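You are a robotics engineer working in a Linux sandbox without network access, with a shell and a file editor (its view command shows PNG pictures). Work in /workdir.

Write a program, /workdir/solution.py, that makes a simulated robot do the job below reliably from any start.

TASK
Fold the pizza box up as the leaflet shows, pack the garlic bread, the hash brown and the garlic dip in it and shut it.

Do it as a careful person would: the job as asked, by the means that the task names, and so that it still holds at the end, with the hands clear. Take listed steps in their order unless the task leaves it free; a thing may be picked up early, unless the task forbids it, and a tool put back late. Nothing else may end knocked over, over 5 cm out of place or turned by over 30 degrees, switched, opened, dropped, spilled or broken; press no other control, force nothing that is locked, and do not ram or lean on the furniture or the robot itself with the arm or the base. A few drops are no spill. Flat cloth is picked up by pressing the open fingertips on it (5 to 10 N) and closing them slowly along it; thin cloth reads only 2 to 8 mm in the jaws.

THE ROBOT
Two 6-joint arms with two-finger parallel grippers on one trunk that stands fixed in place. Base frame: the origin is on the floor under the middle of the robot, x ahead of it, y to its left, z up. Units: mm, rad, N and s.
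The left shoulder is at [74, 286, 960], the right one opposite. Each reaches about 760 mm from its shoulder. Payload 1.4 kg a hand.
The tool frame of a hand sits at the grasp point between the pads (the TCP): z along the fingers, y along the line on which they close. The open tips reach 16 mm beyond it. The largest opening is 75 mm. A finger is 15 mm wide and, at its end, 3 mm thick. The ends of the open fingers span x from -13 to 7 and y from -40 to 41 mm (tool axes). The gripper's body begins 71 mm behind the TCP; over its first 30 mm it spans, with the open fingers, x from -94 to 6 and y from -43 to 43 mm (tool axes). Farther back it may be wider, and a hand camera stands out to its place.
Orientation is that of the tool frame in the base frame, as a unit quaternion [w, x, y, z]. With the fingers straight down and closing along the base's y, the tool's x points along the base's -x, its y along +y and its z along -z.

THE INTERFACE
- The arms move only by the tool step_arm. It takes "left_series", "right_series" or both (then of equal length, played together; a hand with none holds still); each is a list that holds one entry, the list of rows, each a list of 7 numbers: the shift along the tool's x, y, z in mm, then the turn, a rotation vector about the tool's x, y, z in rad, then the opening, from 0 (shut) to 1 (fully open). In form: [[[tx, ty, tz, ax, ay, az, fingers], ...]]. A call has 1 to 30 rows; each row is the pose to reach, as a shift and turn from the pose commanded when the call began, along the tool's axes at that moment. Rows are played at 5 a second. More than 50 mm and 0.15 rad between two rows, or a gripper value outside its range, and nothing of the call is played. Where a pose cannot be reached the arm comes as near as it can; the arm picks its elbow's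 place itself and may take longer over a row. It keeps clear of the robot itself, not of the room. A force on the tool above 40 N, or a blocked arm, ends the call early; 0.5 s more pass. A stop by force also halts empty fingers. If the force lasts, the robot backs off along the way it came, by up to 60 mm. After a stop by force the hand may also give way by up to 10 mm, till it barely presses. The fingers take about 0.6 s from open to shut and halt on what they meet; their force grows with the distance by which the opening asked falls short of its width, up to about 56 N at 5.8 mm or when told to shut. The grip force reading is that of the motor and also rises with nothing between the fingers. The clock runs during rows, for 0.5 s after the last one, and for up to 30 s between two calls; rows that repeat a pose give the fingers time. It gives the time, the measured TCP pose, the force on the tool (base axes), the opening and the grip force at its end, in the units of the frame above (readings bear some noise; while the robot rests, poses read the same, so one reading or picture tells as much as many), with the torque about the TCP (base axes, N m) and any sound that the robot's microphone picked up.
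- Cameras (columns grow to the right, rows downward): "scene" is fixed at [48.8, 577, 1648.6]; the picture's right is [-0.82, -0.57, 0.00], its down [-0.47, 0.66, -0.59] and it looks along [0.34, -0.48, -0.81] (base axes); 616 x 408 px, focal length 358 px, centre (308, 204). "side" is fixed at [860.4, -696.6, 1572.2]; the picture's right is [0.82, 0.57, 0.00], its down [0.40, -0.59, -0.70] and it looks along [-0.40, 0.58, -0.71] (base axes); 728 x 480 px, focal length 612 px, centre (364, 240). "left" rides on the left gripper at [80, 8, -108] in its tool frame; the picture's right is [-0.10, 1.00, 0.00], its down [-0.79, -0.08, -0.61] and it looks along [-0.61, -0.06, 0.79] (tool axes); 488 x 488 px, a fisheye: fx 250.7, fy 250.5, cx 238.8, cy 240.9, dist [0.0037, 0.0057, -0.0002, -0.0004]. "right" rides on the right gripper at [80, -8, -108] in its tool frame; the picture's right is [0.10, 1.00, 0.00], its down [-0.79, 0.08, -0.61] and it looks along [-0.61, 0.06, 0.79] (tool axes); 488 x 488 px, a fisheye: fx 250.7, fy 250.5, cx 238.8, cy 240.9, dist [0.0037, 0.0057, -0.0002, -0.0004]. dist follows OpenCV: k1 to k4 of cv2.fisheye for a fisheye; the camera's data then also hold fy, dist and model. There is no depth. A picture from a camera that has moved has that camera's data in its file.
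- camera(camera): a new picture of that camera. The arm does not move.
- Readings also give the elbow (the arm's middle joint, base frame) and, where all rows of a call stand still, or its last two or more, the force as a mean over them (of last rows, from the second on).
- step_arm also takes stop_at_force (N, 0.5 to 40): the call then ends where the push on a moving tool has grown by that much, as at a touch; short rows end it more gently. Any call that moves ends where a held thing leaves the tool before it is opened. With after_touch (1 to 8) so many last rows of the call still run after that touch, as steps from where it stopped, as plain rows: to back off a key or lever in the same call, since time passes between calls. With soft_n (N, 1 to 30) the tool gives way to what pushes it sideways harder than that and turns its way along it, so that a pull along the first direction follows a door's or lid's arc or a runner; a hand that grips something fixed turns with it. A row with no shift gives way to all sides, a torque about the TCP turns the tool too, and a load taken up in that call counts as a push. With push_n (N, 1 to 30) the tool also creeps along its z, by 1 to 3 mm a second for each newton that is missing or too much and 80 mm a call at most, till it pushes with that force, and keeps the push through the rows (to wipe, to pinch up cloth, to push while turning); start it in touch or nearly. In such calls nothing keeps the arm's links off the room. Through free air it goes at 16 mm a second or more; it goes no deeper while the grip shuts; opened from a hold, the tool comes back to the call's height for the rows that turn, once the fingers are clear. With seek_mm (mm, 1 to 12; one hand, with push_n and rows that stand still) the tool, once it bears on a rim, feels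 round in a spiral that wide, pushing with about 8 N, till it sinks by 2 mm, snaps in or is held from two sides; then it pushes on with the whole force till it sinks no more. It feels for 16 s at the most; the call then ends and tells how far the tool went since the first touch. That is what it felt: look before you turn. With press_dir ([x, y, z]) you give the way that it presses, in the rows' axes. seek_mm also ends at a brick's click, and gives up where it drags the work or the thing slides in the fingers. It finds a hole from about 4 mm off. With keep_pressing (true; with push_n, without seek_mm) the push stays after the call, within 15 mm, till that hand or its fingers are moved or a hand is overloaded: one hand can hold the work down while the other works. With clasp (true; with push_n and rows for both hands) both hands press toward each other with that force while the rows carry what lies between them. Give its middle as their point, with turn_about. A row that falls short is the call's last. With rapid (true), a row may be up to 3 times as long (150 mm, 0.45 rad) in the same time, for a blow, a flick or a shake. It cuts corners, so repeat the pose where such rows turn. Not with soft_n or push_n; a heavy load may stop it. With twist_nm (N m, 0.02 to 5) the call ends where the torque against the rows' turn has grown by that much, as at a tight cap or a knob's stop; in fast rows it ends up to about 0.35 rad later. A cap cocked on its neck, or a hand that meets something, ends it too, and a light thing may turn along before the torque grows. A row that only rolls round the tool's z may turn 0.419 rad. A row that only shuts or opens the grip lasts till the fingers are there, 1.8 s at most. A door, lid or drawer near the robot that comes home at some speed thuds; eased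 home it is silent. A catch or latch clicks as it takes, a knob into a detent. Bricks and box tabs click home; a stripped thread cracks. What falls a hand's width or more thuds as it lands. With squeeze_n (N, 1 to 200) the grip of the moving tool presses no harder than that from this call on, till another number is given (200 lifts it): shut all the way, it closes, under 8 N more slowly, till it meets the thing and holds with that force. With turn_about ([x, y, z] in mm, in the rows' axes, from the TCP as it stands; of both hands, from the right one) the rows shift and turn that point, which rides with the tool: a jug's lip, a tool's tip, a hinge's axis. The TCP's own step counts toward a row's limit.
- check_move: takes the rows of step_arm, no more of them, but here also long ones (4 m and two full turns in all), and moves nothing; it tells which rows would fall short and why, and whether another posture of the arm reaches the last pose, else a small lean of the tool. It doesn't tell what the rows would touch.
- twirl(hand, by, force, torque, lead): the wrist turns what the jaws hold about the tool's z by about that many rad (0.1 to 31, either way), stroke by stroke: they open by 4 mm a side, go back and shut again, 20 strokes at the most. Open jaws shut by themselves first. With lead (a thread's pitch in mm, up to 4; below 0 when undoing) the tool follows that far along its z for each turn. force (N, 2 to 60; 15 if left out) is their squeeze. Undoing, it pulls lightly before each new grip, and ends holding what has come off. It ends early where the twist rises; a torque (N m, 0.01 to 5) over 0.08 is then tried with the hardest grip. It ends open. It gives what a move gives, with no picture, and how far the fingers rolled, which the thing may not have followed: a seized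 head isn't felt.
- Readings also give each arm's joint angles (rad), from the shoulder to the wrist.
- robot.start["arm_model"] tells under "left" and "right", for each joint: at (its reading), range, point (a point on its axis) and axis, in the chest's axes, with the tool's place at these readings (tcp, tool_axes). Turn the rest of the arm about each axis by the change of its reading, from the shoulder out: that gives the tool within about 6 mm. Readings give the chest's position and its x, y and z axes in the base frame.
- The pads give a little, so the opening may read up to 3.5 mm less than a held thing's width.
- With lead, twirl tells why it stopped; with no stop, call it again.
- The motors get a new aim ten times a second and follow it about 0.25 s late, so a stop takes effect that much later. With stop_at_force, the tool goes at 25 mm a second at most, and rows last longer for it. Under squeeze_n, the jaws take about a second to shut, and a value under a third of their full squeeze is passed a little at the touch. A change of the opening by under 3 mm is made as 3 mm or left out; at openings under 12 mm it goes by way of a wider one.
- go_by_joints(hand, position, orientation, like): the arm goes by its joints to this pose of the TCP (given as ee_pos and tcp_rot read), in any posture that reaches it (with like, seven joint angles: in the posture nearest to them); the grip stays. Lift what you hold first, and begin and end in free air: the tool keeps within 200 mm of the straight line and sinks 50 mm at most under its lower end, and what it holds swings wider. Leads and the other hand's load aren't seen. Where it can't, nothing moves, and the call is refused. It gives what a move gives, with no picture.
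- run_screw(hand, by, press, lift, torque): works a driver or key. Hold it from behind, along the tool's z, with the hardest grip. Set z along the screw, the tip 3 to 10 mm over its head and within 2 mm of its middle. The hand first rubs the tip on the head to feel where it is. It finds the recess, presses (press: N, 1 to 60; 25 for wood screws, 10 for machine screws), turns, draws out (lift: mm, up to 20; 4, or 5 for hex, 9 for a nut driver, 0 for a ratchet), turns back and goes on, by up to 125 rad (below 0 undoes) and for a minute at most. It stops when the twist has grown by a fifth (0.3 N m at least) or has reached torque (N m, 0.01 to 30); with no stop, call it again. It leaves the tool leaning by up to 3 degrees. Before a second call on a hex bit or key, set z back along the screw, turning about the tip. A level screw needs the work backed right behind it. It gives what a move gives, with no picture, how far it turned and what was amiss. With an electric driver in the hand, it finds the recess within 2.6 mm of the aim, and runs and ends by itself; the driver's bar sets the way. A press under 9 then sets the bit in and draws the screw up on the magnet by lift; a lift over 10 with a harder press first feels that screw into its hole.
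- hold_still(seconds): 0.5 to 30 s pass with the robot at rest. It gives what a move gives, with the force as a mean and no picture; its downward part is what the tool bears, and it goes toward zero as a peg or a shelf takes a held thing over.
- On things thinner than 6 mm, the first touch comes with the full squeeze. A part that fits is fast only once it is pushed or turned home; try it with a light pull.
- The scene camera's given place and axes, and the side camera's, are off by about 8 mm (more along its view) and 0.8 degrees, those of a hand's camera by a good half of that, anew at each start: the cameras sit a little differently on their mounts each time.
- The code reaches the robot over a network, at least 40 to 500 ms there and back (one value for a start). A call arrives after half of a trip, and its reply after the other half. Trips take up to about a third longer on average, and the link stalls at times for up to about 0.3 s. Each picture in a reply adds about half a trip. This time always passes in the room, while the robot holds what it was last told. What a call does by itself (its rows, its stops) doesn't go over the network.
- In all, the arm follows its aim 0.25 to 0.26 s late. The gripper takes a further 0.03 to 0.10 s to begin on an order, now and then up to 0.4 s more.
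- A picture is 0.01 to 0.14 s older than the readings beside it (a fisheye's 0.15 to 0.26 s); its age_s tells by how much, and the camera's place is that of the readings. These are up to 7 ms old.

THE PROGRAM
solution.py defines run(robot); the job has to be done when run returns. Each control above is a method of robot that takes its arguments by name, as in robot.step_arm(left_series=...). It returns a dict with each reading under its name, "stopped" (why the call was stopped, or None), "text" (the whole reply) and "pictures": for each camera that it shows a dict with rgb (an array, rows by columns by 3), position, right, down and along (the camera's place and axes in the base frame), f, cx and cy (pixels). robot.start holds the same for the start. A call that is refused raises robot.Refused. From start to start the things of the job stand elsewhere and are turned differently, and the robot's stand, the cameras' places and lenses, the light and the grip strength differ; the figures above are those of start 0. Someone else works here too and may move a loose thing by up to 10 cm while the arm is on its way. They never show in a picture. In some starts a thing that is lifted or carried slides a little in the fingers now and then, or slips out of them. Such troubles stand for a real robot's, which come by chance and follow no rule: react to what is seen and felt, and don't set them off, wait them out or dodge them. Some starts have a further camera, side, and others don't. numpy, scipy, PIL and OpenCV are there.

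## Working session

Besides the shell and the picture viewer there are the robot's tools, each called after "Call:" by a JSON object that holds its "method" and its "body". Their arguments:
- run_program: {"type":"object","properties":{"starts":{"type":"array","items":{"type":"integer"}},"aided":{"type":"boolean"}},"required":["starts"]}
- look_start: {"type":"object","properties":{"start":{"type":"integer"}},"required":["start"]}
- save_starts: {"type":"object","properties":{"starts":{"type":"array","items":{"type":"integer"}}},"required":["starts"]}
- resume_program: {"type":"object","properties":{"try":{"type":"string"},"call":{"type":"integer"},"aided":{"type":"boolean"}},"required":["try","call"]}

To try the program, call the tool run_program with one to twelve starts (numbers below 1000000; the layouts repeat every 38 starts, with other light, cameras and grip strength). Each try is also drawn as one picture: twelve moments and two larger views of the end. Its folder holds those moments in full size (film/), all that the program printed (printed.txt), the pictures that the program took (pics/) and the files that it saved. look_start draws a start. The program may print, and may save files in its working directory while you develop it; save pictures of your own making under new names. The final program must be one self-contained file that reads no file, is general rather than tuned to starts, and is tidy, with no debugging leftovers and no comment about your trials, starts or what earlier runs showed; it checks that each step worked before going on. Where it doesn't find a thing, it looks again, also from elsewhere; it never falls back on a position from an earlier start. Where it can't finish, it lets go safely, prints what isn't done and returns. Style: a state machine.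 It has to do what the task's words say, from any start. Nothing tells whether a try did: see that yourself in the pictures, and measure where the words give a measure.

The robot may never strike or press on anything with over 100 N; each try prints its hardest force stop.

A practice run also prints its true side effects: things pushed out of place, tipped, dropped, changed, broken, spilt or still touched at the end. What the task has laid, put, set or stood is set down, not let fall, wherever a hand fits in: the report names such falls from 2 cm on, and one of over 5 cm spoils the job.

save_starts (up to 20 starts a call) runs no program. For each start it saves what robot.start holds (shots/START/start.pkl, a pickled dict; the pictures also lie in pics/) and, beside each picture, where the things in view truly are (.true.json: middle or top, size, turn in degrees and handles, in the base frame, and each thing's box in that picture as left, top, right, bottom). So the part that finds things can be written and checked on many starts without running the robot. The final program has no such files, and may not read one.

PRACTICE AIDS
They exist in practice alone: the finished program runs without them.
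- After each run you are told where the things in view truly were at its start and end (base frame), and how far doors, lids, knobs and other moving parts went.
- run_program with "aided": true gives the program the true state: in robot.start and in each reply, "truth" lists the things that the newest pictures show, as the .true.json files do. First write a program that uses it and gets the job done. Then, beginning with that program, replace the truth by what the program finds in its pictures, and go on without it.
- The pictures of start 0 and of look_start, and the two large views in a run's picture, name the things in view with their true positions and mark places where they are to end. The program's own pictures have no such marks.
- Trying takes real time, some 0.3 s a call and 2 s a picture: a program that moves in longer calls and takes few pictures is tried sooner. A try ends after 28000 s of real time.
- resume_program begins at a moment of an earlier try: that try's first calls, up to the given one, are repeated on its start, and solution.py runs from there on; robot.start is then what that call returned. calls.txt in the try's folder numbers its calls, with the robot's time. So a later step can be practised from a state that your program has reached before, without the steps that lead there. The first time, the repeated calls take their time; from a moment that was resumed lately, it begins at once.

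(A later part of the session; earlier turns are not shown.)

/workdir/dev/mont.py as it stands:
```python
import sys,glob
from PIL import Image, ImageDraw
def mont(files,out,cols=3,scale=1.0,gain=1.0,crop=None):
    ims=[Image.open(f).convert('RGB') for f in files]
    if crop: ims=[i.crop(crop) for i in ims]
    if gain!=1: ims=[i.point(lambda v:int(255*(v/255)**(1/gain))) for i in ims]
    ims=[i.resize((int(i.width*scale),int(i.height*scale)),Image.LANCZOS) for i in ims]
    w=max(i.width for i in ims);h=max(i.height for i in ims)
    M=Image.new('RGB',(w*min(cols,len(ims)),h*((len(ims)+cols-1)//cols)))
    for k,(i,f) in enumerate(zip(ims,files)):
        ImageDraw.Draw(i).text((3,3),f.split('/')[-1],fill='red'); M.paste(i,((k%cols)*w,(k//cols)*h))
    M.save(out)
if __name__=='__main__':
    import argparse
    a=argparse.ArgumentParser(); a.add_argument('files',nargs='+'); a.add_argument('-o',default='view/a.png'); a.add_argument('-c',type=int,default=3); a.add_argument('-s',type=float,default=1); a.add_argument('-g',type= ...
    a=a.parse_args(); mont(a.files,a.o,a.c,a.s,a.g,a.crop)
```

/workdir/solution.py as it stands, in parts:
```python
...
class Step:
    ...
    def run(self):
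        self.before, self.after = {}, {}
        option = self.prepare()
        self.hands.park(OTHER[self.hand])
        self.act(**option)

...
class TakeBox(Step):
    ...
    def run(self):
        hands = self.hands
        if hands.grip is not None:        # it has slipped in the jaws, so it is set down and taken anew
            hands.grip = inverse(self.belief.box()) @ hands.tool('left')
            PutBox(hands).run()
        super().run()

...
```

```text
truly, at the start (base frame, mm): pizza box middle [475.0, 244.0, 741.0], turned 7.0 degrees; garlic bread middle [599.0, -79.0, 760.0], turned -37.0 degrees; pizza box inside top [475.0, 246.0, 743.0], turned 7.0 degrees; hash brown middle [533.0, -141.0, 759.0], turned -47.0 degrees; garlic dip middle [494.0, -217.0, 764.0], turned -29.0 degrees; pizza box left side middle [350.0, 229.0, 741.0], turned to 0.0 degrees (shut 90.0, open 0.0); pizza box left front ear middle [366.0, 97.0, 741.0], turned to -0.0 degrees (shut 90.0, open 0.0); pizza box left back ear middle [335.0, 358.0, 741.0], turned to 0.0 degrees (shut 90.0, open 0.0); pizza box front wall middle [491.0, 114.0, 741.0], turned to -0.0 degrees (shut 90.0, open 0.0); pizza box wall top middle [494.0, 87.0, 741.0], turned to 0.0 degrees (shut 90.0, open 0.0); pizza box inner wall middle [497.0, 60.0, 741.0], turned to 0.0 degrees (shut 90.0, open 0.0); pizza box back wall middle [459.0, 374.0, 741.0], turned to -0.0 degrees (shut 90.0, open 0.0); pizza box left lid wing middle [329.0, 488.0, 741.0], turned to 0.0 degrees (shut 90.0, open 0.0); pizza box right side middle [600.0, 259.0, 741.0], turned to 0.0 degrees (shut 90.0, open 0.0); pizza box right front ear middle [615.0, 127.0, 741.0], turned to 0.0 degrees (shut 90.0, open 0.0)
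truly, at the end (base frame, mm): pizza box middle [369.0, 124.0, 741.0], turned -15.0 degrees; garlic bread middle [415.0, 118.0, 753.0], turned 60.0 degrees; pizza box inside top [370.0, 126.0, 743.0], turned -15.0 degrees; hash brown middle [342.0, 181.0, 752.0], turned 73.0 degrees; garlic dip middle [320.0, 97.0, 757.0], turned 66.0 degrees; pizza box left back ear middle [324.0, 243.0, 765.0], turned to 89.4 degrees (shut 90.0, open 0.0); pizza box back wall middle [397.0, 228.0, 766.0], turned to 87.5 degrees (shut 90.0, open 0.0); pizza box left lid wing middle [277.0, 153.0, 767.0], turned to 91.8 degrees (shut 90.0, open 0.0); pizza box left side middle [271.0, 150.0, 766.0], turned to 90.1 degrees (shut 90.0, open 0.0); pizza box right back ear middle [468.0, 205.0, 765.0], turned to 89.4 degrees (shut 90.0, open 0.0); pizza box lid middle [371.0, 131.0, 786.0], turned to 94.4 degrees (shut 90.0, open 0.0)
truly, parts that move: pizza box left side turns from 90 (shut) to 0 (open) degrees: 0 at the start, -0.1 to 132.8 on the way, 90.1 at the end; pizza box left front ear turns from 90 (shut) to 0 (open) degrees: -0 at the start, -0 to 149.3 on the way, 89.6 at the end; pizza box left back ear turns from 90 (shut) to 0 (open) degrees: 0 at the start, -0.7 to 148.7 on the way, 89.4 at the end; pizza box front wall turns from 90 (shut) to 0 (open) degrees: -0 at the start, -2.8 to 90.5 on the way, 89.4 at the end; pizza box wall top turns from 90 (shut) to 0 (open) degrees: 0 at the start, 0 to 97.8 on the way, 93.1 at the end; pizza box inner wall turns from 90 (shut) to 0 (open) degrees: 0 at the start, 0 to 109.8 on the way, 86 at the end; pizza box back wall turns from 90 (shut) to 0 (open) degrees: -0 at the start, -0.5 to 89.8 on the way, 87.5 at the end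; pizza box left lid wing turns from 90 (shut) to 0 (open) degrees: 0 at the start, 0 to 154.3 on the way, 91.8 at the end
The box is folded, packed and shut.

start 4027: the program ran to its end; ended at 876 s after 329 calls; force stops 0; side effects: none; picture: runs/088_start4027/film.png
truly, at the start (base frame, mm): pizza box middle [453.0, 68.0, 741.0], turned 20.0 degrees; garlic bread middle [641.0, -404.0, 760.0], turned -138.0 degrees; pizza box inside top [453.0, 70.0, 743.0], turned 20.0 degrees; hash brown middle [594.0, -327.0, 759.0], turned -148.0 degrees; garlic dip middle [527.0, -274.0, 764.0], turned -130.0 degrees; pizza box left side middle [335.0, 25.0, 741.0], turned to 0.0 degrees (shut 90.0, open 0.0); pizza box left back ear middle [291.0, 148.0, 741.0], turned to 0.0 degrees (shut 90.0, open 0.0); pizza box back wall middle [409.0, 191.0, 741.0], turned to 0.0 degrees (shut 90.0, open 0.0); pizza box left front ear middle [380.0, -99.0, 741.0], turned to -0.0 degrees (shut 90.0, open 0.0); pizza box front wall middle [498.0, -55.0, 741.0], turned to -0.0 degrees (shut 90.0, open 0.0); pizza box left lid wing middle [256.0, 273.0, 741.0], turned to 0.0 degrees (shut 90.0, open 0.0); pizza box wall top middle [507.0, -81.0, 741.0], turned to 0.0 degrees (shut 90.0, open 0.0); pizza box lid middle [367.0, 309.0, 741.0], turned to 0.0 degrees (shut 90.0, open 0.0); pizza box right side middle [572.0, 110.0, 741.0], turned to 0.0 degrees (shut 90.0, open 0.0); pizza box right back ear middle [527.0, 233.0, 741.0], turned to 0.0 degrees (shut 90.0, open 0.0); pizza box inner wall middle [516.0, -106.0, 741.0], turned to 0.0 degrees (shut 90.0, open 0.0)
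truly, at the end (base frame, mm): pizza box middle [388.0, 152.0, 741.0], turned -7.0 degrees; garlic bread middle [431.0, 146.0, 753.0], turned -97.0 degrees; pizza box inside top [388.0, 154.0, 743.0], turned -7.0 degrees; hash brown middle [350.0, 194.0, 752.0], turned -97.0 degrees; garlic dip middle [342.0, 119.0, 757.0], turned -28.0 degrees; pizza box left back ear middle [327.0, 264.0, 766.0], turned to 89.4 degrees (shut 90.0, open 0.0); pizza box back wall middle [401.0, 259.0, 766.0], turned to 87.5 degrees (shut 90.0, open 0.0); pizza box left lid wing middle [293.0, 169.0, 767.0], turned to 91.9 degrees (shut 90.0, open 0.0); pizza box left side middle [287.0, 165.0, 766.0], turned to 89.8 degrees (shut 90.0, open 0.0); pizza box right back ear middle [474.0, 246.0, 765.0], turned to 89.4 degrees (shut 90.0, open 0.0); pizza box lid middle [389.0, 159.0, 786.0], turned to 94.3 degrees (shut 90.0, open 0.0); order board middle [589.0, -337.0, 745.0], turned -142.0 degrees
truly, parts that move: pizza box left side turns from 90 (shut) to 0 (open) degrees: 0 at the start, -0.1 to 131.9 on the way, 89.8 at the end; pizza box left back ear turns from 90 (shut) to 0 (open) degrees: 0 at the start, 0 to 148 on the way, 89.4 at the end; pizza box back wall turns from 90 (shut) to 0 (open) degrees: 0 at the start, -0.5 to 89.6 on the way, 87.5 at the end; pizza box left front ear turns from 90 (shut) to 0 (open) degrees: -0 at the start, -0 to 149 on the way, 89.6 at the end; pizza box front wall turns from 90 (shut) to 0 (open) degrees: -0 at the start, -2.1 to 90.5 on the way, 89.4 at the end; pizza box left lid wing turns from 90 (shut) to 0 (open) degrees: 0 at the start, -0.2 to 154.2 on the way, 91.9 at the end; pizza box wall top turns from 90 (shut) to 0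 (open) degrees: 0 at the start, 0 to 97.4 on the way, 93.1 at the end; pizza box lid turns from 90 (shut) to 0 (open) degrees: 0 at the start, -2 to 94.3 on the way, 94.3 at the end
pack the hash brown: the hash brown has moved
The box is folded, packed and shut.

start 4028: the program ran to its end; ended at 890 s after 332 calls; force stops 0; side effects: none; picture: runs/088_start4028/film.png
truly, at the start (base frame, mm): pizza box middle [433.0, 95.0, 741.0], turned 11.0 degrees; garlic bread middle [609.0, -292.0, 760.0], turned -103.0 degrees; pizza box inside top [432.0, 97.0, 743.0], turned 11.0 degrees; hash brown middle [526.0, -255.0, 759.0], turned -113.0 degrees; garlic dip middle [441.0, -250.0, 764.0], turned -95.0 degrees; pizza box left side middle [309.0, 70.0, 741.0], turned to 0.0 degrees (shut 90.0, open 0.0); pizza box left back ear middle [284.0, 198.0, 741.0], turned to 0.0 degrees (shut 90.0, open 0.0); pizza box left front ear middle [336.0, -59.0, 741.0], turned to -0.0 degrees (shut 90.0, open 0.0); pizza box back wall middle [407.0, 223.0, 741.0], turned to -0.0 degrees (shut 90.0, open 0.0); pizza box front wall middle [458.0, -33.0, 741.0], turned to -0.0 degrees (shut 90.0, open 0.0); pizza box wall top middle [464.0, -60.0, 741.0], turned to 0.0 degrees (shut 90.0, open 0.0); pizza box inner wall middle [469.0, -86.0, 741.0], turned to 0.0 degrees (shut 90.0, open 0.0); pizza box right side middle [556.0, 120.0, 741.0], turned to 0.0 degrees (shut 90.0, open 0.0); pizza box left lid wing middle [268.0, 327.0, 741.0], turned to 0.0 degrees (shut 90.0, open 0.0); pizza box right back ear middle [530.0, 248.0, 741.0], turned to 0.0 degrees (shut 90.0, open 0.0); pizza box lid middle [382.0, 347.0, 741.0], turned to 0.0 degrees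 (shut 90.0, open 0.0)
truly, at the end (base frame, mm): pizza box middle [357.0, 117.0, 741.0], turned -15.0 degrees; garlic bread middle [396.0, 105.0, 753.0], turned -105.0 degrees; pizza box inside top [357.0, 119.0, 743.0], turned -15.0 degrees; hash brown middle [325.0, 166.0, 752.0], turned -105.0 degrees; garlic dip middle [306.0, 89.0, 757.0], turned -1.0 degrees; pizza box left back ear middle [311.0, 236.0, 766.0], turned to 89.4 degrees (shut 90.0, open 0.0); pizza box back wall middle [385.0, 221.0, 766.0], turned to 87.5 degrees (shut 90.0, open 0.0); order board middle [528.0, -266.0, 745.0], turned -107.0 degrees; pizza box left lid wing middle [265.0, 146.0, 767.0], turned to 92.3 degrees (shut 90.0, open 0.0); pizza box left side middle [259.0, 143.0, 766.0], turned to 89.9 degrees (shut 90.0, open 0.0); pizza box right back ear middle [456.0, 198.0, 766.0], turned to 89.4 degrees (shut 90.0, open 0.0); pizza box lid middle [359.0, 124.0, 786.0], turned to 94.4 degrees (shut 90.0, open 0.0)
truly, parts that move: pizza box left side turns from 90 (shut) to 0 (open) degrees: 0 at the start, -0.1 to 132.8 on the way, 89.9 at the end; pizza box left back ear turns from 90 (shut) to 0 (open) degrees: 0 at the start, -0.6 to 147.8 on the way, 89.4 at the end; pizza box left front ear turns from 90 (shut) to 0 (open) degrees: -0 at the start, -0 to 148.6 on the way, 89.6 at the end; pizza box back wall turns from 90 (shut) to 0 (open) degrees: -0 at the start, -0.7 to 90 on the way, 87.5 at the end; pizza box front wall turns from 90 (shut) to 0 (open) degrees: -0 at the start, -2.6 to 90.5 on the way, 89.4 at the end; pizza box wall top turns from 90 (shut) to 0 (open) degrees: 0 at the start, 0 to 97.9 on the way, 93.3 at the end; pizza box inner wall turns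 from 90 (shut) to 0 (open) degrees: 0 at the start, 0 to 110.3 on the way, 85.9 at the end; pizza box right side turns from 90 (shut) to 0 (open) degrees: 0 at the start, -0.2 to 149.4 on the way, 89.6 at the end
The box is folded, packed and shut.

start 4029: the program ran to its end; ended at 901 s after 344 calls; force stops 0; side effects: none; picture: runs/088_start4029/film.png
truly, at the start (base frame, mm): pizza box middle [341.0, 84.0, 741.0], turned -18.0 degrees; garlic bread middle [424.0, -404.0, 760.0], turned -130.0 degrees; pizza box inside top [342.0, 86.0, 743.0], turned -18.0 degrees; hash brown middle [366.0, -334.0, 759.0], turned -140.0 degrees; garlic dip middle [293.0, -290.0, 764.0], turned -122.0 degrees; order board middle [363.0, -344.0, 745.0], turned -134.0 degrees; pizza box front wall middle [302.0, -40.0, 741.0], turned to -0.0 degrees (shut 90.0, open 0.0); pizza box left side middle [222.0, 122.0, 741.0], turned to 0.0 degrees (shut 90.0, open 0.0); pizza box left front ear middle [182.0, -4.0, 741.0], turned to 0.0 degrees (shut 90.0, open 0.0); pizza box wall top middle [294.0, -67.0, 741.0], turned to -0.0 degrees (shut 90.0, open 0.0); pizza box inner wall middle [286.0, -92.0, 741.0], turned to 0.0 degrees (shut 90.0, open 0.0); pizza box right side middle [461.0, 46.0, 741.0], turned to 0.0 degrees (shut 90.0, open 0.0); pizza box right front ear middle [421.0, -80.0, 741.0], turned to -0.0 degrees (shut 90.0, open 0.0); pizza box back wall middle [381.0, 209.0, 741.0], turned to -0.0 degrees (shut 90.0, open 0.0); pizza box left back ear middle [261.0, 246.0, 741.0], turned to 0.0 degrees (shut 90.0, open 0.0); pizza box right back ear middle [500.0, 171.0, 741.0], turned to 0.0 degrees (shut 90.0, open 0.0)
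truly, at the end (base frame, mm): pizza box middle [373.0, 113.0, 741.0], turned -16.0 degrees; garlic bread middle [413.0, 98.0, 753.0], turned -107.0 degrees; pizza box inside top [374.0, 115.0, 743.0], turned -16.0 degrees; hash brown middle [343.0, 158.0, 752.0], turned -106.0 degrees; garlic dip middle [321.0, 88.0, 757.0], turned -88.0 degrees; order board middle [363.0, -344.0, 745.0], turned -134.0 degrees; pizza box left back ear middle [331.0, 233.0, 766.0], turned to 89.5 degrees (shut 90.0, open 0.0); pizza box back wall middle [403.0, 216.0, 766.0], turned to 88.0 degrees (shut 90.0, open 0.0); pizza box left lid wing middle [282.0, 144.0, 767.0], turned to 91.7 degrees (shut 90.0, open 0.0); pizza box left side middle [276.0, 141.0, 766.0], turned to 89.8 degrees (shut 90.0, open 0.0); pizza box right back ear middle [474.0, 192.0, 766.0], turned to 89.5 degrees (shut 90.0, open 0.0); pizza box lid middle [375.0, 119.0, 786.0], turned to 93.8 degrees (shut 90.0, open 0.0)
truly, parts that move: pizza box front wall turns from 90 (shut) to 0 (open) degrees: -0 at the start, -1.5 to 90.5 on the way, 89.4 at the end; pizza box left side turns from 90 (shut) to 0 (open) degrees: 0 at the start, -0.1 to 134.2 on the way, 89.8 at the end; pizza box left front ear turns from 90 (shut) to 0 (open) degrees: 0 at the start, 0 to 149.6 on the way, 89.6 at the end; pizza box wall top turns from 90 (shut) to 0 (open) degrees: -0 at the start, -0 to 97.4 on the way, 93.1 at the end; pizza box inner wall turns from 90 (shut) to 0 (open) degrees: 0 at the start, 0 to 111.2 on the way, 86 at the end; pizza box right side turns from 90 (shut) to 0 (open) degrees: 0 at the start, -0.2 to 150.3 on the way, 89.6 at the end; pizza box right front ear turns from 90 (shut) to 0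 (open) degrees: -0 at the start, -38.2 to 140 on the way, 89.6 at the end; pizza box back wall turns from 90 (shut) to 0 (open) degrees: -0 at the start, -0.6 to 89.9 on the way, 88 at the end
The box is folded, packed and shut.

start 4030: the program ran to its end; ended at 868 s after 332 calls; force stops 0; side effects: none; picture: runs/088_start4030/film.png
truly, at the start (base frame, mm): pizza box middle [373.0, 127.0, 741.0], turned -5.0 degrees; garlic bread middle [394.0, -213.0, 760.0], turned -11.0 degrees; pizza box inside top [373.0, 129.0, 743.0], turned -5.0 degrees; hash brown middle [361.0, -298.0, 759.0], turned -21.0 degrees; garlic dip middle [359.0, -383.0, 764.0], turned -3.0 degrees; order board middle [372.0, -296.0, 745.0], turned -15.0 degrees; pizza box left front ear middle [237.0, 6.0, 741.0], turned to -0.0 degrees (shut 90.0, open 0.0); pizza box inner wall middle [357.0, -57.0, 741.0], turned to 0.0 degrees (shut 90.0, open 0.0); pizza box left side middle [248.0, 138.0, 741.0], turned to 0.0 degrees (shut 90.0, open 0.0); pizza box wall top middle [360.0, -31.0, 741.0], turned to 0.0 degrees (shut 90.0, open 0.0); pizza box front wall middle [362.0, -3.0, 741.0], turned to -0.0 degrees (shut 90.0, open 0.0); pizza box left back ear middle [259.0, 267.0, 741.0], turned to 0.0 degrees (shut 90.0, open 0.0); pizza box right front ear middle [487.0, -16.0, 741.0], turned to -0.0 degrees (shut 90.0, open 0.0); pizza box back wall middle [384.0, 257.0, 741.0], turned to -0.0 degrees (shut 90.0, open 0.0); pizza box right side middle [498.0, 116.0, 741.0], turned to 0.0 degrees (shut 90.0, open 0.0); pizza box right back ear middle [509.0, 246.0, 741.0], turned to 0.0 degrees (shut 90.0, open 0.0)
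truly, at the end (base frame, mm): pizza box middle [370.0, 119.0, 741.0], turned -16.0 degrees; garlic bread middle [413.0, 111.0, 753.0], turned 73.0 degrees; pizza box inside top [371.0, 121.0, 743.0], turned -16.0 degrees; hash brown middle [345.0, 175.0, 752.0], turned 74.0 degrees; garlic dip middle [320.0, 91.0, 757.0], turned 91.0 degrees; order board middle [372.0, -296.0, 745.0], turned -15.0 degrees; pizza box left back ear middle [328.0, 240.0, 765.0], turned to 89.4 degrees (shut 90.0, open 0.0); pizza box back wall middle [400.0, 223.0, 766.0], turned to 87.5 degrees (shut 90.0, open 0.0); pizza box left lid wing middle [279.0, 151.0, 767.0], turned to 90.6 degrees (shut 90.0, open 0.0); pizza box left side middle [273.0, 148.0, 766.0], turned to 90.0 degrees (shut 90.0, open 0.0); pizza box right back ear middle [471.0, 198.0, 766.0], turned to 89.4 degrees (shut 90.0, open 0.0); pizza box lid middle [372.0, 126.0, 786.0], turned to 94.4 degrees (shut 90.0, open 0.0)
truly, parts that move: pizza box left front ear turns from 90 (shut) to 0 (open) degrees: -0 at the start, -0 to 149.6 on the way, 89.6 at the end; pizza box inner wall turns from 90 (shut) to 0 (open) degrees: 0 at the start, 0 to 110.6 on the way, 85.8 at the end; pizza box left side turns from 90 (shut) to 0 (open) degrees: 0 at the start, -0.1 to 134.5 on the way, 90 at the end; pizza box wall top turns from 90 (shut) to 0 (open) degrees: 0 at the start, 0 to 98.1 on the way, 93.3 at the end; pizza box front wall turns from 90 (shut) to 0 (open) degrees: -0 at the start, -1.4 to 90.5 on the way, 89.4 at the end; pizza box left back ear turns from 90 (shut) to 0 (open) degrees: 0 at the start, -0.5 to 148.3 on the way, 89.4 at the end; pizza box right front ear turns from 90 (shut) to 0 (open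) degrees: -0 at the start, -35.5 to 143.1 on the way, 89.6 at the end; pizza box back wall turns from 90 (shut) to 0 (open) degrees: -0 at the start, -0.5 to 89.7 on the way, 87.5 at the end
The box is folded, packed and shut.

start 4031: the program ran to its end; ended at 907 s after 351 calls; force stops 0; side effects: none; picture: runs/088_start4031/film.png
truly, at the start (base frame, mm): pizza box middle [490.0, 150.0, 741.0], turned 30.0 degrees; garlic bread middle [703.0, -275.0, 760.0], turned -115.0 degrees; pizza box inside top [489.0, 152.0, 743.0], turned 30.0 degrees; hash brown middle [629.0, -223.0, 759.0], turned -125.0 degrees; garlic dip middle [546.0, -201.0, 764.0], turned -107.0 degrees; pizza box left side middle [381.0, 88.0, 741.0], turned to 0.0 degrees (shut 90.0, open 0.0); pizza box left back ear middle [317.0, 201.0, 741.0], turned to 0.0 degrees (shut 90.0, open 0.0); pizza box left front ear middle [446.0, -27.0, 741.0], turned to -0.0 degrees (shut 90.0, open 0.0); pizza box back wall middle [425.0, 264.0, 741.0], turned to -0.0 degrees (shut 90.0, open 0.0); pizza box left lid wing middle [261.0, 319.0, 741.0], turned to 0.0 degrees (shut 90.0, open 0.0); pizza box front wall middle [554.0, 36.0, 741.0], turned to -0.0 degrees (shut 90.0, open 0.0); pizza box wall top middle [568.0, 13.0, 741.0], turned to 0.0 degrees (shut 90.0, open 0.0); pizza box lid middle [363.0, 373.0, 741.0], turned to 0.0 degrees (shut 90.0, open 0.0); pizza box inner wall middle [581.0, -11.0, 741.0], turned to 0.0 degrees (shut 90.0, open 0.0); pizza box right side middle [599.0, 212.0, 741.0], turned to 0.0 degrees (shut 90.0, open 0.0); pizza box right back ear middle [535.0, 325.0, 741.0], turned to 0.0 degrees (shut 90.0, open 0.0)
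truly, at the end (base frame, mm): pizza box middle [380.0, 146.0, 741.0], turned -7.0 degrees; garlic bread middle [422.0, 143.0, 753.0], turned -98.0 degrees; pizza box inside top [380.0, 148.0, 743.0], turned -7.0 degrees; hash brown middle [343.0, 196.0, 752.0], turned -98.0 degrees; garlic dip middle [335.0, 111.0, 757.0], turned -5.0 degrees; pizza box left back ear middle [319.0, 258.0, 765.0], turned to 89.4 degrees (shut 90.0, open 0.0); pizza box back wall middle [393.0, 253.0, 766.0], turned to 87.5 degrees (shut 90.0, open 0.0); pizza box left lid wing middle [284.0, 163.0, 767.0], turned to 90.4 degrees (shut 90.0, open 0.0); pizza box left side middle [279.0, 159.0, 766.0], turned to 90.1 degrees (shut 90.0, open 0.0); pizza box right back ear middle [467.0, 240.0, 766.0], turned to 89.4 degrees (shut 90.0, open 0.0); pizza box lid middle [381.0, 153.0, 786.0], turned to 94.4 degrees (shut 90.0, open 0.0)
truly, parts that move: pizza box left side turns from 90 (shut) to 0 (open) degrees: 0 at the start, -0.1 to 133.8 on the way, 90.1 at the end; pizza box left back ear turns from 90 (shut) to 0 (open) degrees: 0 at the start, -0.2 to 149 on the way, 89.4 at the end; pizza box left front ear turns from 90 (shut) to 0 (open) degrees: -0 at the start, -0 to 149.7 on the way, 89.6 at the end; pizza box back wall turns from 90 (shut) to 0 (open) degrees: -0 at the start, -0.5 to 89.6 on the way, 87.5 at the end; pizza box left lid wing turns from 90 (shut) to 0 (open) degrees: 0 at the start, 0 to 151.9 on the way, 90.4 at the end; pizza box front wall turns from 90 (shut) to 0 (open) degrees: -0 at the start, -1.3 to 90.5 on the way, 89.4 at the end; pizza box wall top turns from 90 (shut) to 0 (open) degrees: 0 at the start, 0 to 96.7 on the way, 93 at the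 end; pizza box lid turns from 90 (shut) to 0 (open) degrees: 0 at the start, -2.1 to 94.4 on the way, 94.4 at the end
pack the garlic bread: the right arm stopped: stopped in row 10 (right hand): the held thing left the tool; the commanded pose is now the measured one
The box is folded, packed and shut.

start 4032: the program ran to its end; ended at 892 s after 340 calls; force stops 0; side effects: none; picture: runs/088_start4032/film.png
truly, at the start (base frame, mm): pizza box middle [470.0, 69.0, 741.0], turned -12.0 degrees; garlic bread middle [458.0, -395.0, 760.0], turned -166.0 degrees; pizza box inside top [470.0, 70.0, 743.0], turned -12.0 degrees; hash brown middle [452.0, -304.0, 759.0], turned -176.0 degrees; garlic dip middle [417.0, -226.0, 764.0], turned -158.0 degrees; pizza box left front ear middle [319.0, -35.0, 741.0], turned to 0.0 degrees (shut 90.0, open 0.0); pizza box left side middle [347.0, 95.0, 741.0], turned to 0.0 degrees (shut 90.0, open 0.0); pizza box front wall middle [443.0, -59.0, 741.0], turned to -0.0 degrees (shut 90.0, open 0.0); pizza box wall top middle [437.0, -86.0, 741.0], turned to -0.0 degrees (shut 90.0, open 0.0); pizza box inner wall middle [431.0, -112.0, 741.0], turned to 0.0 degrees (shut 90.0, open 0.0); order board middle [443.0, -311.0, 745.0], turned -170.0 degrees; pizza box left back ear middle [374.0, 222.0, 741.0], turned to 0.0 degrees (shut 90.0, open 0.0); pizza box back wall middle [497.0, 197.0, 741.0], turned to -0.0 degrees (shut 90.0, open 0.0); pizza box right front ear middle [565.0, -87.0, 741.0], turned to -0.0 degrees (shut 90.0, open 0.0); pizza box right side middle [593.0, 42.0, 741.0], turned to 0.0 degrees (shut 90.0, open 0.0); pizza box left lid wing middle [410.0, 347.0, 741.0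], turned to 0.0 degrees (shut 90.0, open 0.0)
truly, at the end (base frame, mm): pizza box middle [365.0, 117.0, 741.0], turned -16.0 degrees; garlic bread middle [406.0, 104.0, 753.0], turned -107.0 degrees; pizza box inside top [365.0, 118.0, 743.0], turned -16.0 degrees; hash brown middle [337.0, 167.0, 752.0], turned -107.0 degrees; garlic dip middle [315.0, 87.0, 757.0], turned -63.0 degrees; order board middle [443.0, -311.0, 745.0], turned -170.0 degrees; pizza box left back ear middle [322.0, 237.0, 765.0], turned to 89.4 degrees (shut 90.0, open 0.0); pizza box back wall middle [394.0, 220.0, 766.0], turned to 87.5 degrees (shut 90.0, open 0.0); pizza box left lid wing middle [273.0, 147.0, 767.0], turned to 91.9 degrees (shut 90.0, open 0.0); pizza box left side middle [267.0, 145.0, 766.0], turned to 89.9 degrees (shut 90.0, open 0.0); pizza box right back ear middle [465.0, 195.0, 766.0], turned to 89.4 degrees (shut 90.0, open 0.0); pizza box lid middle [367.0, 123.0, 786.0], turned to 94.4 degrees (shut 90.0, open 0.0)
truly, parts that move: pizza box left front ear turns from 90 (shut) to 0 (open) degrees: 0 at the start, 0 to 148.5 on the way, 89.6 at the end; pizza box left side turns from 90 (shut) to 0 (open) degrees: 0 at the start, 0 to 133.1 on the way, 89.9 at the end; pizza box front wall turns from 90 (shut) to 0 (open) degrees: -0 at the start, -2.3 to 90.5 on the way, 89.4 at the end; pizza box wall top turns from 90 (shut) to 0 (open) degrees: -0 at the start, -0 to 97.4 on the way, 93.4 at the end; pizza box inner wall turns from 90 (shut) to 0 (open) degrees: 0 at the start, 0 to 109.4 on the way, 85.7 at the end; pizza box left back ear turns from 90 (shut) to 0 (open) degrees: 0 at the start, -0.7 to 148.5 on the way, 89.4 at the end; pizza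 box back wall turns from 90 (shut) to 0 (open) degrees: -0 at the start, -0.7 to 89.6 on the way, 87.5 at the end; pizza box right front ear turns from 90 (shut) to 0 (open) degrees: -0 at the start, -36.6 to 146.7 on the way, 89.6 at the end
The box is folded, packed and shut.

start 4033: the program ran to its end; ended at 1044 s after 343 calls; force stops 0; side effects: none; picture: runs/088_start4033/film.png
truly, at the start (base frame, mm): pizza box middle [447.0, 73.0, 741.0], turned -9.0 degrees; garlic bread middle [528.0, -210.0, 760.0], turned 17.0 degrees; pizza box inside top [448.0, 75.0, 743.0], turned -9.0 degrees; hash brown middle [538.0, -300.0, 759.0], turned 7.0 degrees; garlic dip middle [576.0, -376.0, 764.0], turned 25.0 degrees; pizza box left side middle [323.0, 92.0, 741.0], turned to 0.0 degrees (shut 90.0, open 0.0); pizza box left front ear middle [303.0, -38.0, 741.0], turned to -0.0 degrees (shut 90.0, open 0.0); pizza box front wall middle [427.0, -56.0, 741.0], turned to -0.0 degrees (shut 90.0, open 0.0); pizza box wall top middle [423.0, -83.0, 741.0], turned to 0.0 degrees (shut 90.0, open 0.0); pizza box left back ear middle [343.0, 221.0, 741.0], turned to 0.0 degrees (shut 90.0, open 0.0); pizza box inner wall middle [419.0, -110.0, 741.0], turned to 0.0 degrees (shut 90.0, open 0.0); pizza box back wall middle [467.0, 203.0, 741.0], turned to -0.0 degrees (shut 90.0, open 0.0); pizza box right front ear middle [551.0, -77.0, 741.0], turned to -0.0 degrees (shut 90.0, open 0.0); pizza box right side middle [571.0, 54.0, 741.0], turned to 0.0 degrees (shut 90.0, open 0.0); pizza box left lid wing middle [372.0, 347.0, 741.0], turned to 0.0 degrees (shut 90.0, open 0.0); pizza box right back ear middle [591.0, 183.0, 741.0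], turned to 0.0 degrees (shut 90.0, open 0.0)
truly, at the end (base frame, mm): pizza box middle [372.0, 119.0, 741.0], turned -16.0 degrees; garlic bread middle [413.0, 104.0, 753.0], turned 74.0 degrees; pizza box inside top [372.0, 120.0, 743.0], turned -16.0 degrees; hash brown middle [345.0, 171.0, 752.0], turned 75.0 degrees; garlic dip middle [321.0, 88.0, 757.0], turned 119.0 degrees; pizza box left back ear middle [329.0, 239.0, 765.0], turned to 89.4 degrees (shut 90.0, open 0.0); pizza box back wall middle [401.0, 222.0, 766.0], turned to 87.5 degrees (shut 90.0, open 0.0); order board middle [547.0, -293.0, 745.0], turned 13.0 degrees; pizza box left lid wing middle [280.0, 150.0, 767.0], turned to 92.4 degrees (shut 90.0, open 0.0); pizza box left side middle [274.0, 147.0, 766.0], turned to 90.0 degrees (shut 90.0, open 0.0); pizza box right back ear middle [472.0, 197.0, 766.0], turned to 89.4 degrees (shut 90.0, open 0.0); pizza box lid middle [373.0, 125.0, 786.0], turned to 94.4 degrees (shut 90.0, open 0.0)
truly, parts that move: pizza box left side turns from 90 (shut) to 0 (open) degrees: 0 at the start, -0.1 to 133.7 on the way, 90 at the end; pizza box left front ear turns from 90 (shut) to 0 (open) degrees: -0 at the start, -0 to 149.1 on the way, 89.6 at the end; pizza box front wall turns from 90 (shut) to 0 (open) degrees: -0 at the start, -2.4 to 90.5 on the way, 89.4 at the end; pizza box wall top turns from 90 (shut) to 0 (open) degrees: 0 at the start, 0 to 97.6 on the way, 92.8 at the end; pizza box left back ear turns from 90 (shut) to 0 (open) degrees: 0 at the start, -0.7 to 149 on the way, 89.4 at the end; pizza box inner wall turns from 90 (shut) to 0 (open) degrees: 0 at the start, 0 to 110.9 on the way, 86.3 at the end; pizza box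 back wall turns from 90 (shut) to 0 (open) degrees: -0 at the start, -0.5 to 89.6 on the way, 87.5 at the end; pizza box right front ear turns from 90 (shut) to 0 (open) degrees: -0 at the start, -35.7 to 147.1 on the way, 89.6 at the end
The box is folded, packed and shut.

start 4034: the program ran to its end; ended at 896 s after 345 calls; force stops 0; side effects: none; picture: runs/088_start4034/film.png
truly, at the start (base frame, mm): pizza box middle [458.0, 164.0, 741.0], turned 18.0 degrees; garlic bread middle [481.0, -169.0, 760.0], turned 88.0 degrees; pizza box inside top [458.0, 166.0, 743.0], turned 18.0 degrees; hash brown middle [569.0, -188.0, 759.0], turned 78.0 degrees; garlic dip middle [654.0, -177.0, 764.0], turned 96.0 degrees; pizza box left side middle [339.0, 126.0, 741.0], turned to 0.0 degrees (shut 90.0, open 0.0); pizza box left front ear middle [379.0, 0.0, 741.0], turned to -0.0 degrees (shut 90.0, open 0.0); pizza box left back ear middle [299.0, 249.0, 741.0], turned to 0.0 degrees (shut 90.0, open 0.0); pizza box front wall middle [498.0, 40.0, 741.0], turned to -0.0 degrees (shut 90.0, open 0.0); pizza box wall top middle [507.0, 14.0, 741.0], turned to 0.0 degrees (shut 90.0, open 0.0); pizza box back wall middle [418.0, 289.0, 741.0], turned to -0.0 degrees (shut 90.0, open 0.0); pizza box inner wall middle [515.0, -12.0, 741.0], turned to 0.0 degrees (shut 90.0, open 0.0); pizza box left lid wing middle [268.0, 376.0, 741.0], turned to 0.0 degrees (shut 90.0, open 0.0); pizza box right side middle [578.0, 203.0, 741.0], turned to 0.0 degrees (shut 90.0, open 0.0); pizza box right front ear middle [618.0, 77.0, 741.0], turned to -0.0 degrees (shut 90.0, open 0.0); pizza box lid middle [379.0, 408.0, 741.0], turned to 0.0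 degrees (shut 90.0, open 0.0)
truly, at the end (base frame, mm): pizza box middle [383.0, 141.0, 741.0], turned -7.0 degrees; garlic bread middle [425.0, 137.0, 753.0], turned -97.0 degrees; pizza box inside top [383.0, 143.0, 743.0], turned -7.0 degrees; hash brown middle [345.0, 192.0, 752.0], turned 85.0 degrees; garlic dip middle [337.0, 106.0, 757.0], turned -161.0 degrees; pizza box left back ear middle [321.0, 253.0, 766.0], turned to 89.4 degrees (shut 90.0, open 0.0); pizza box back wall middle [395.0, 248.0, 766.0], turned to 87.6 degrees (shut 90.0, open 0.0); pizza box left lid wing middle [288.0, 157.0, 767.0], turned to 91.9 degrees (shut 90.0, open 0.0); pizza box left side middle [282.0, 153.0, 766.0], turned to 89.8 degrees (shut 90.0, open 0.0); pizza box right back ear middle [469.0, 236.0, 766.0], turned to 89.4 degrees (shut 90.0, open 0.0); pizza box lid middle [384.0, 148.0, 786.0], turned to 94.2 degrees (shut 90.0, open 0.0)
truly, parts that move: pizza box left side turns from 90 (shut) to 0 (open) degrees: 0 at the start, -0.1 to 133.8 on the way, 89.8 at the end; pizza box left front ear turns from 90 (shut) to 0 (open) degrees: -0 at the start, -0 to 149.6 on the way, 89.6 at the end; pizza box left back ear turns from 90 (shut) to 0 (open) degrees: 0 at the start, -0.6 to 148.5 on the way, 89.4 at the end; pizza box front wall turns from 90 (shut) to 0 (open) degrees: -0 at the start, -2.1 to 90.5 on the way, 89.4 at the end; pizza box wall top turns from 90 (shut) to 0 (open) degrees: 0 at the start, 0 to 97.2 on the way, 93 at the end; pizza box back wall turns from 90 (shut) to 0 (open) degrees: -0 at the start, -0.7 to 89 on the way, 87.6 at the end; pizza box inner wall turns from 90 (shut) to 0 (open) degrees: 0 at the start, 0 to 108.2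 on the way, 86.2 at the end; pizza box left lid wing turns from 90 (shut) to 0 (open) degrees: 0 at the start, 0 to 154.3 on the way, 91.9 at the end
The box is folded, packed and shut.
```

```bash
cd /workdir && md5sum solution.py runs/088_start4025/solution.py && python3 - <<'E'
import glob,subprocess
def last(s,cam,n): return sorted(glob.glob(f'runs/088_start{s}/pics/*_{cam}.png'))[-n:]
a=last(4025,'right',9)
print([x.split('/')[-1] for x in a])
subprocess.run(['python3','dev/mont.py',*a[3:],'-o','view/m.png','-c','3'])
b=last(4024,'right',10)[:3]+last(4031,'right',10)[:3]
print([x.split('/',1)[1] for x in b])
subprocess.run(['python3','dev/mont.py',*b,'-o','view/m2.png','-c','3'])
E
```

```text
e5998c67ce6ef82276f18a0d2140f1f0  solution.py
e5998c67ce6ef82276f18a0d2140f1f0  runs/088_start4025/solution.py
['367_right.png', '370_right.png', '374_right.png', '377_right.png', '380_right.png', '385_right.png', '388_right.png', '392_right.png', '403_right.png']
['088_start4024/pics/342_right.png', '088_start4024/pics/346_right.png', '088_start4024/pics/349_right.png', '088_start4031/pics/360_right.png', '088_start4031/pics/363_right.png', '088_start4031/pics/366_right.png']
```

View /workdir/view/m.png

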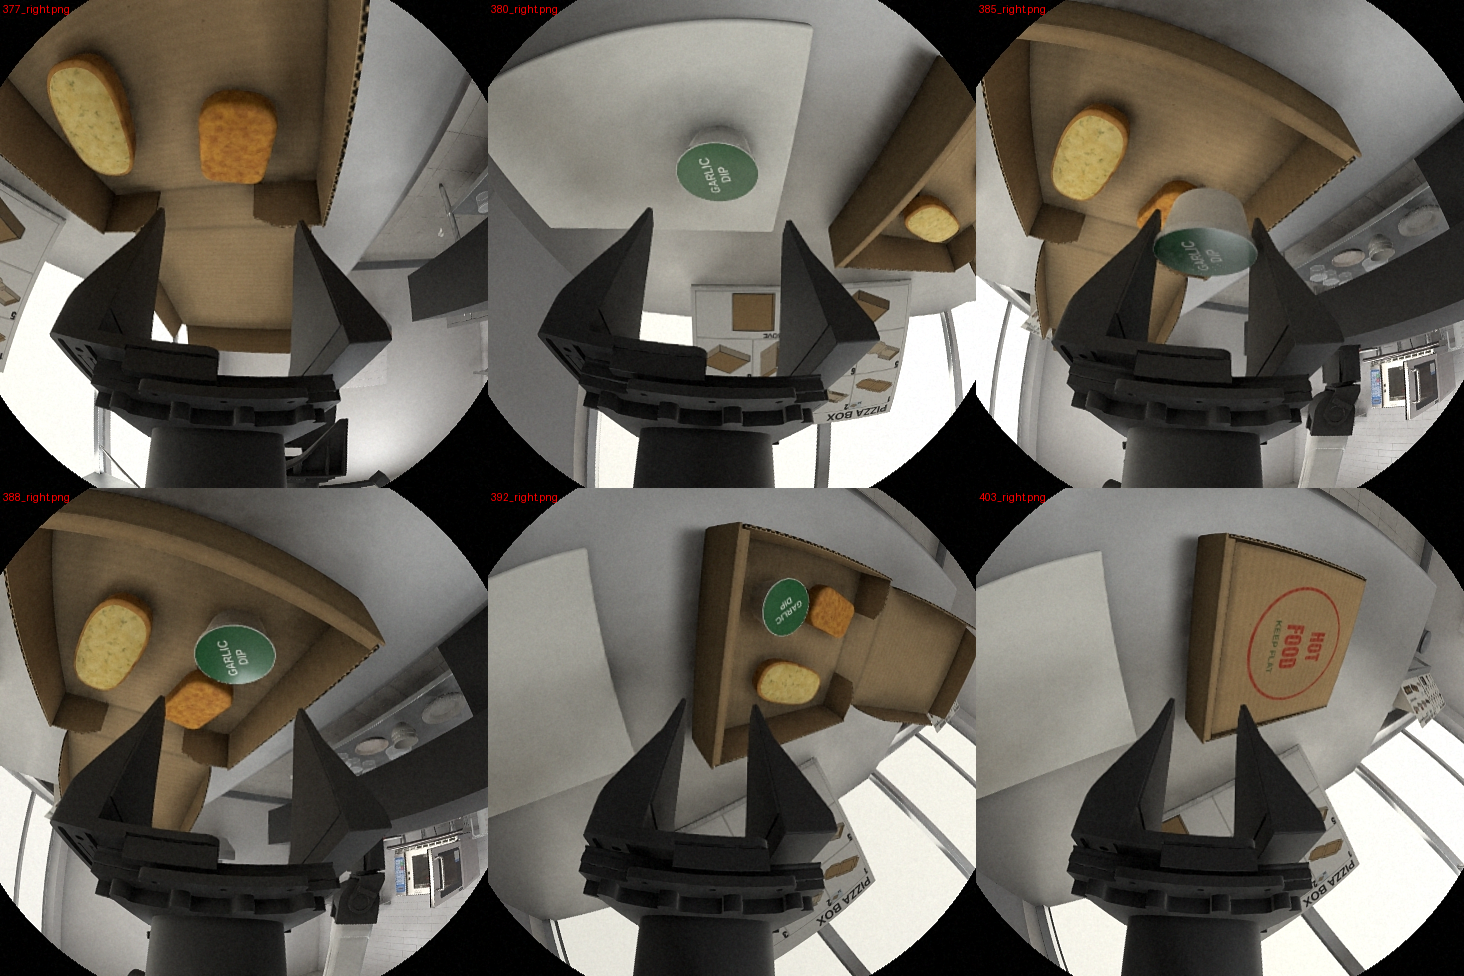

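View /workdir/view/m2.png

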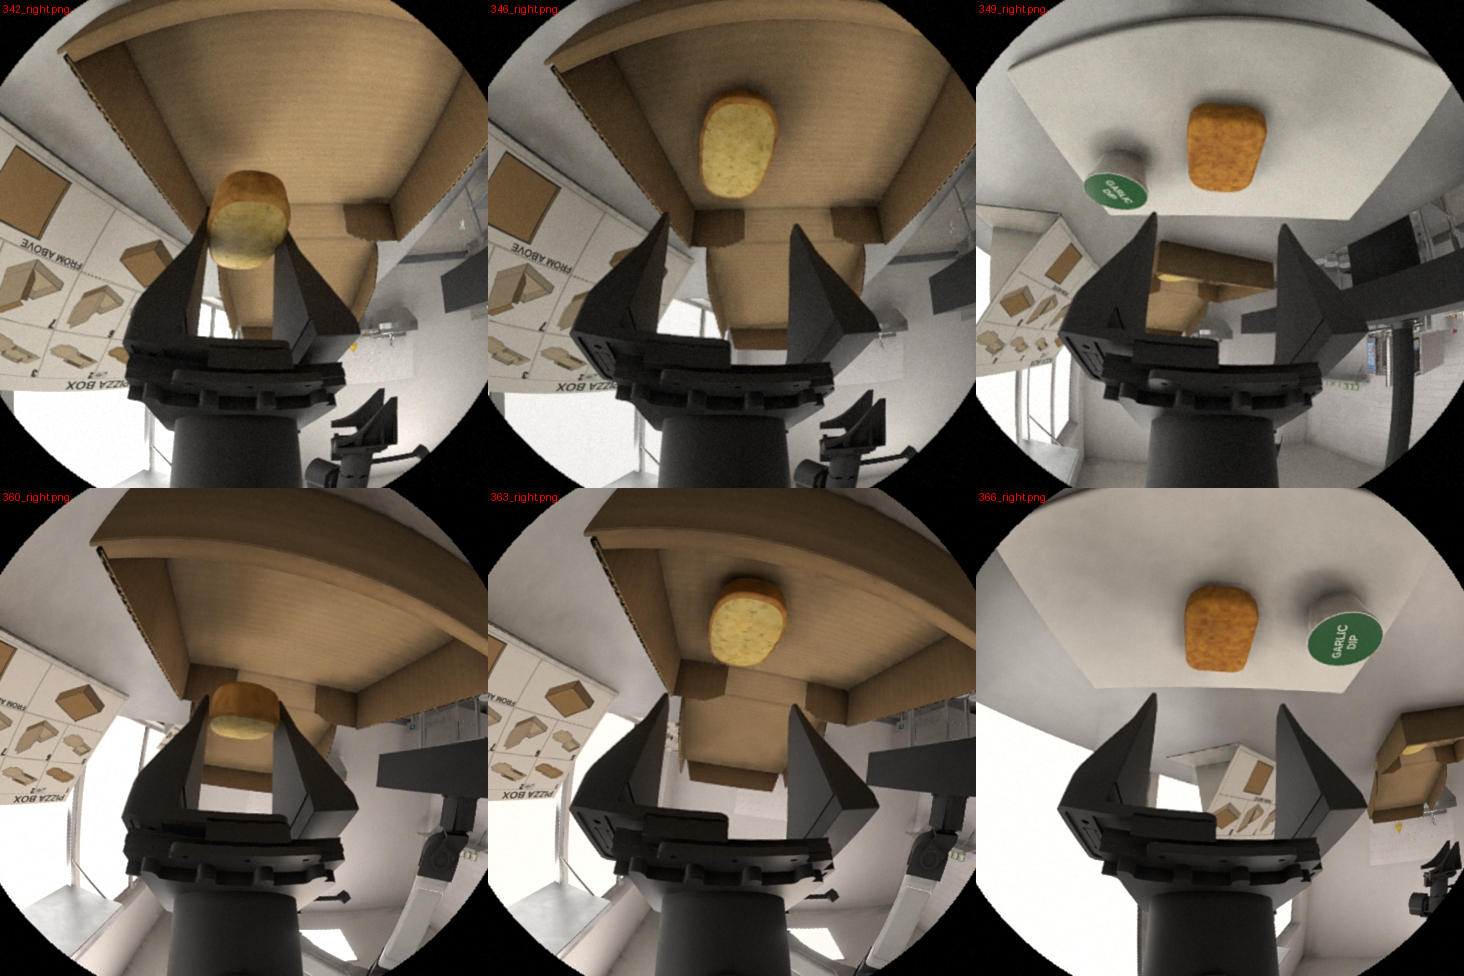

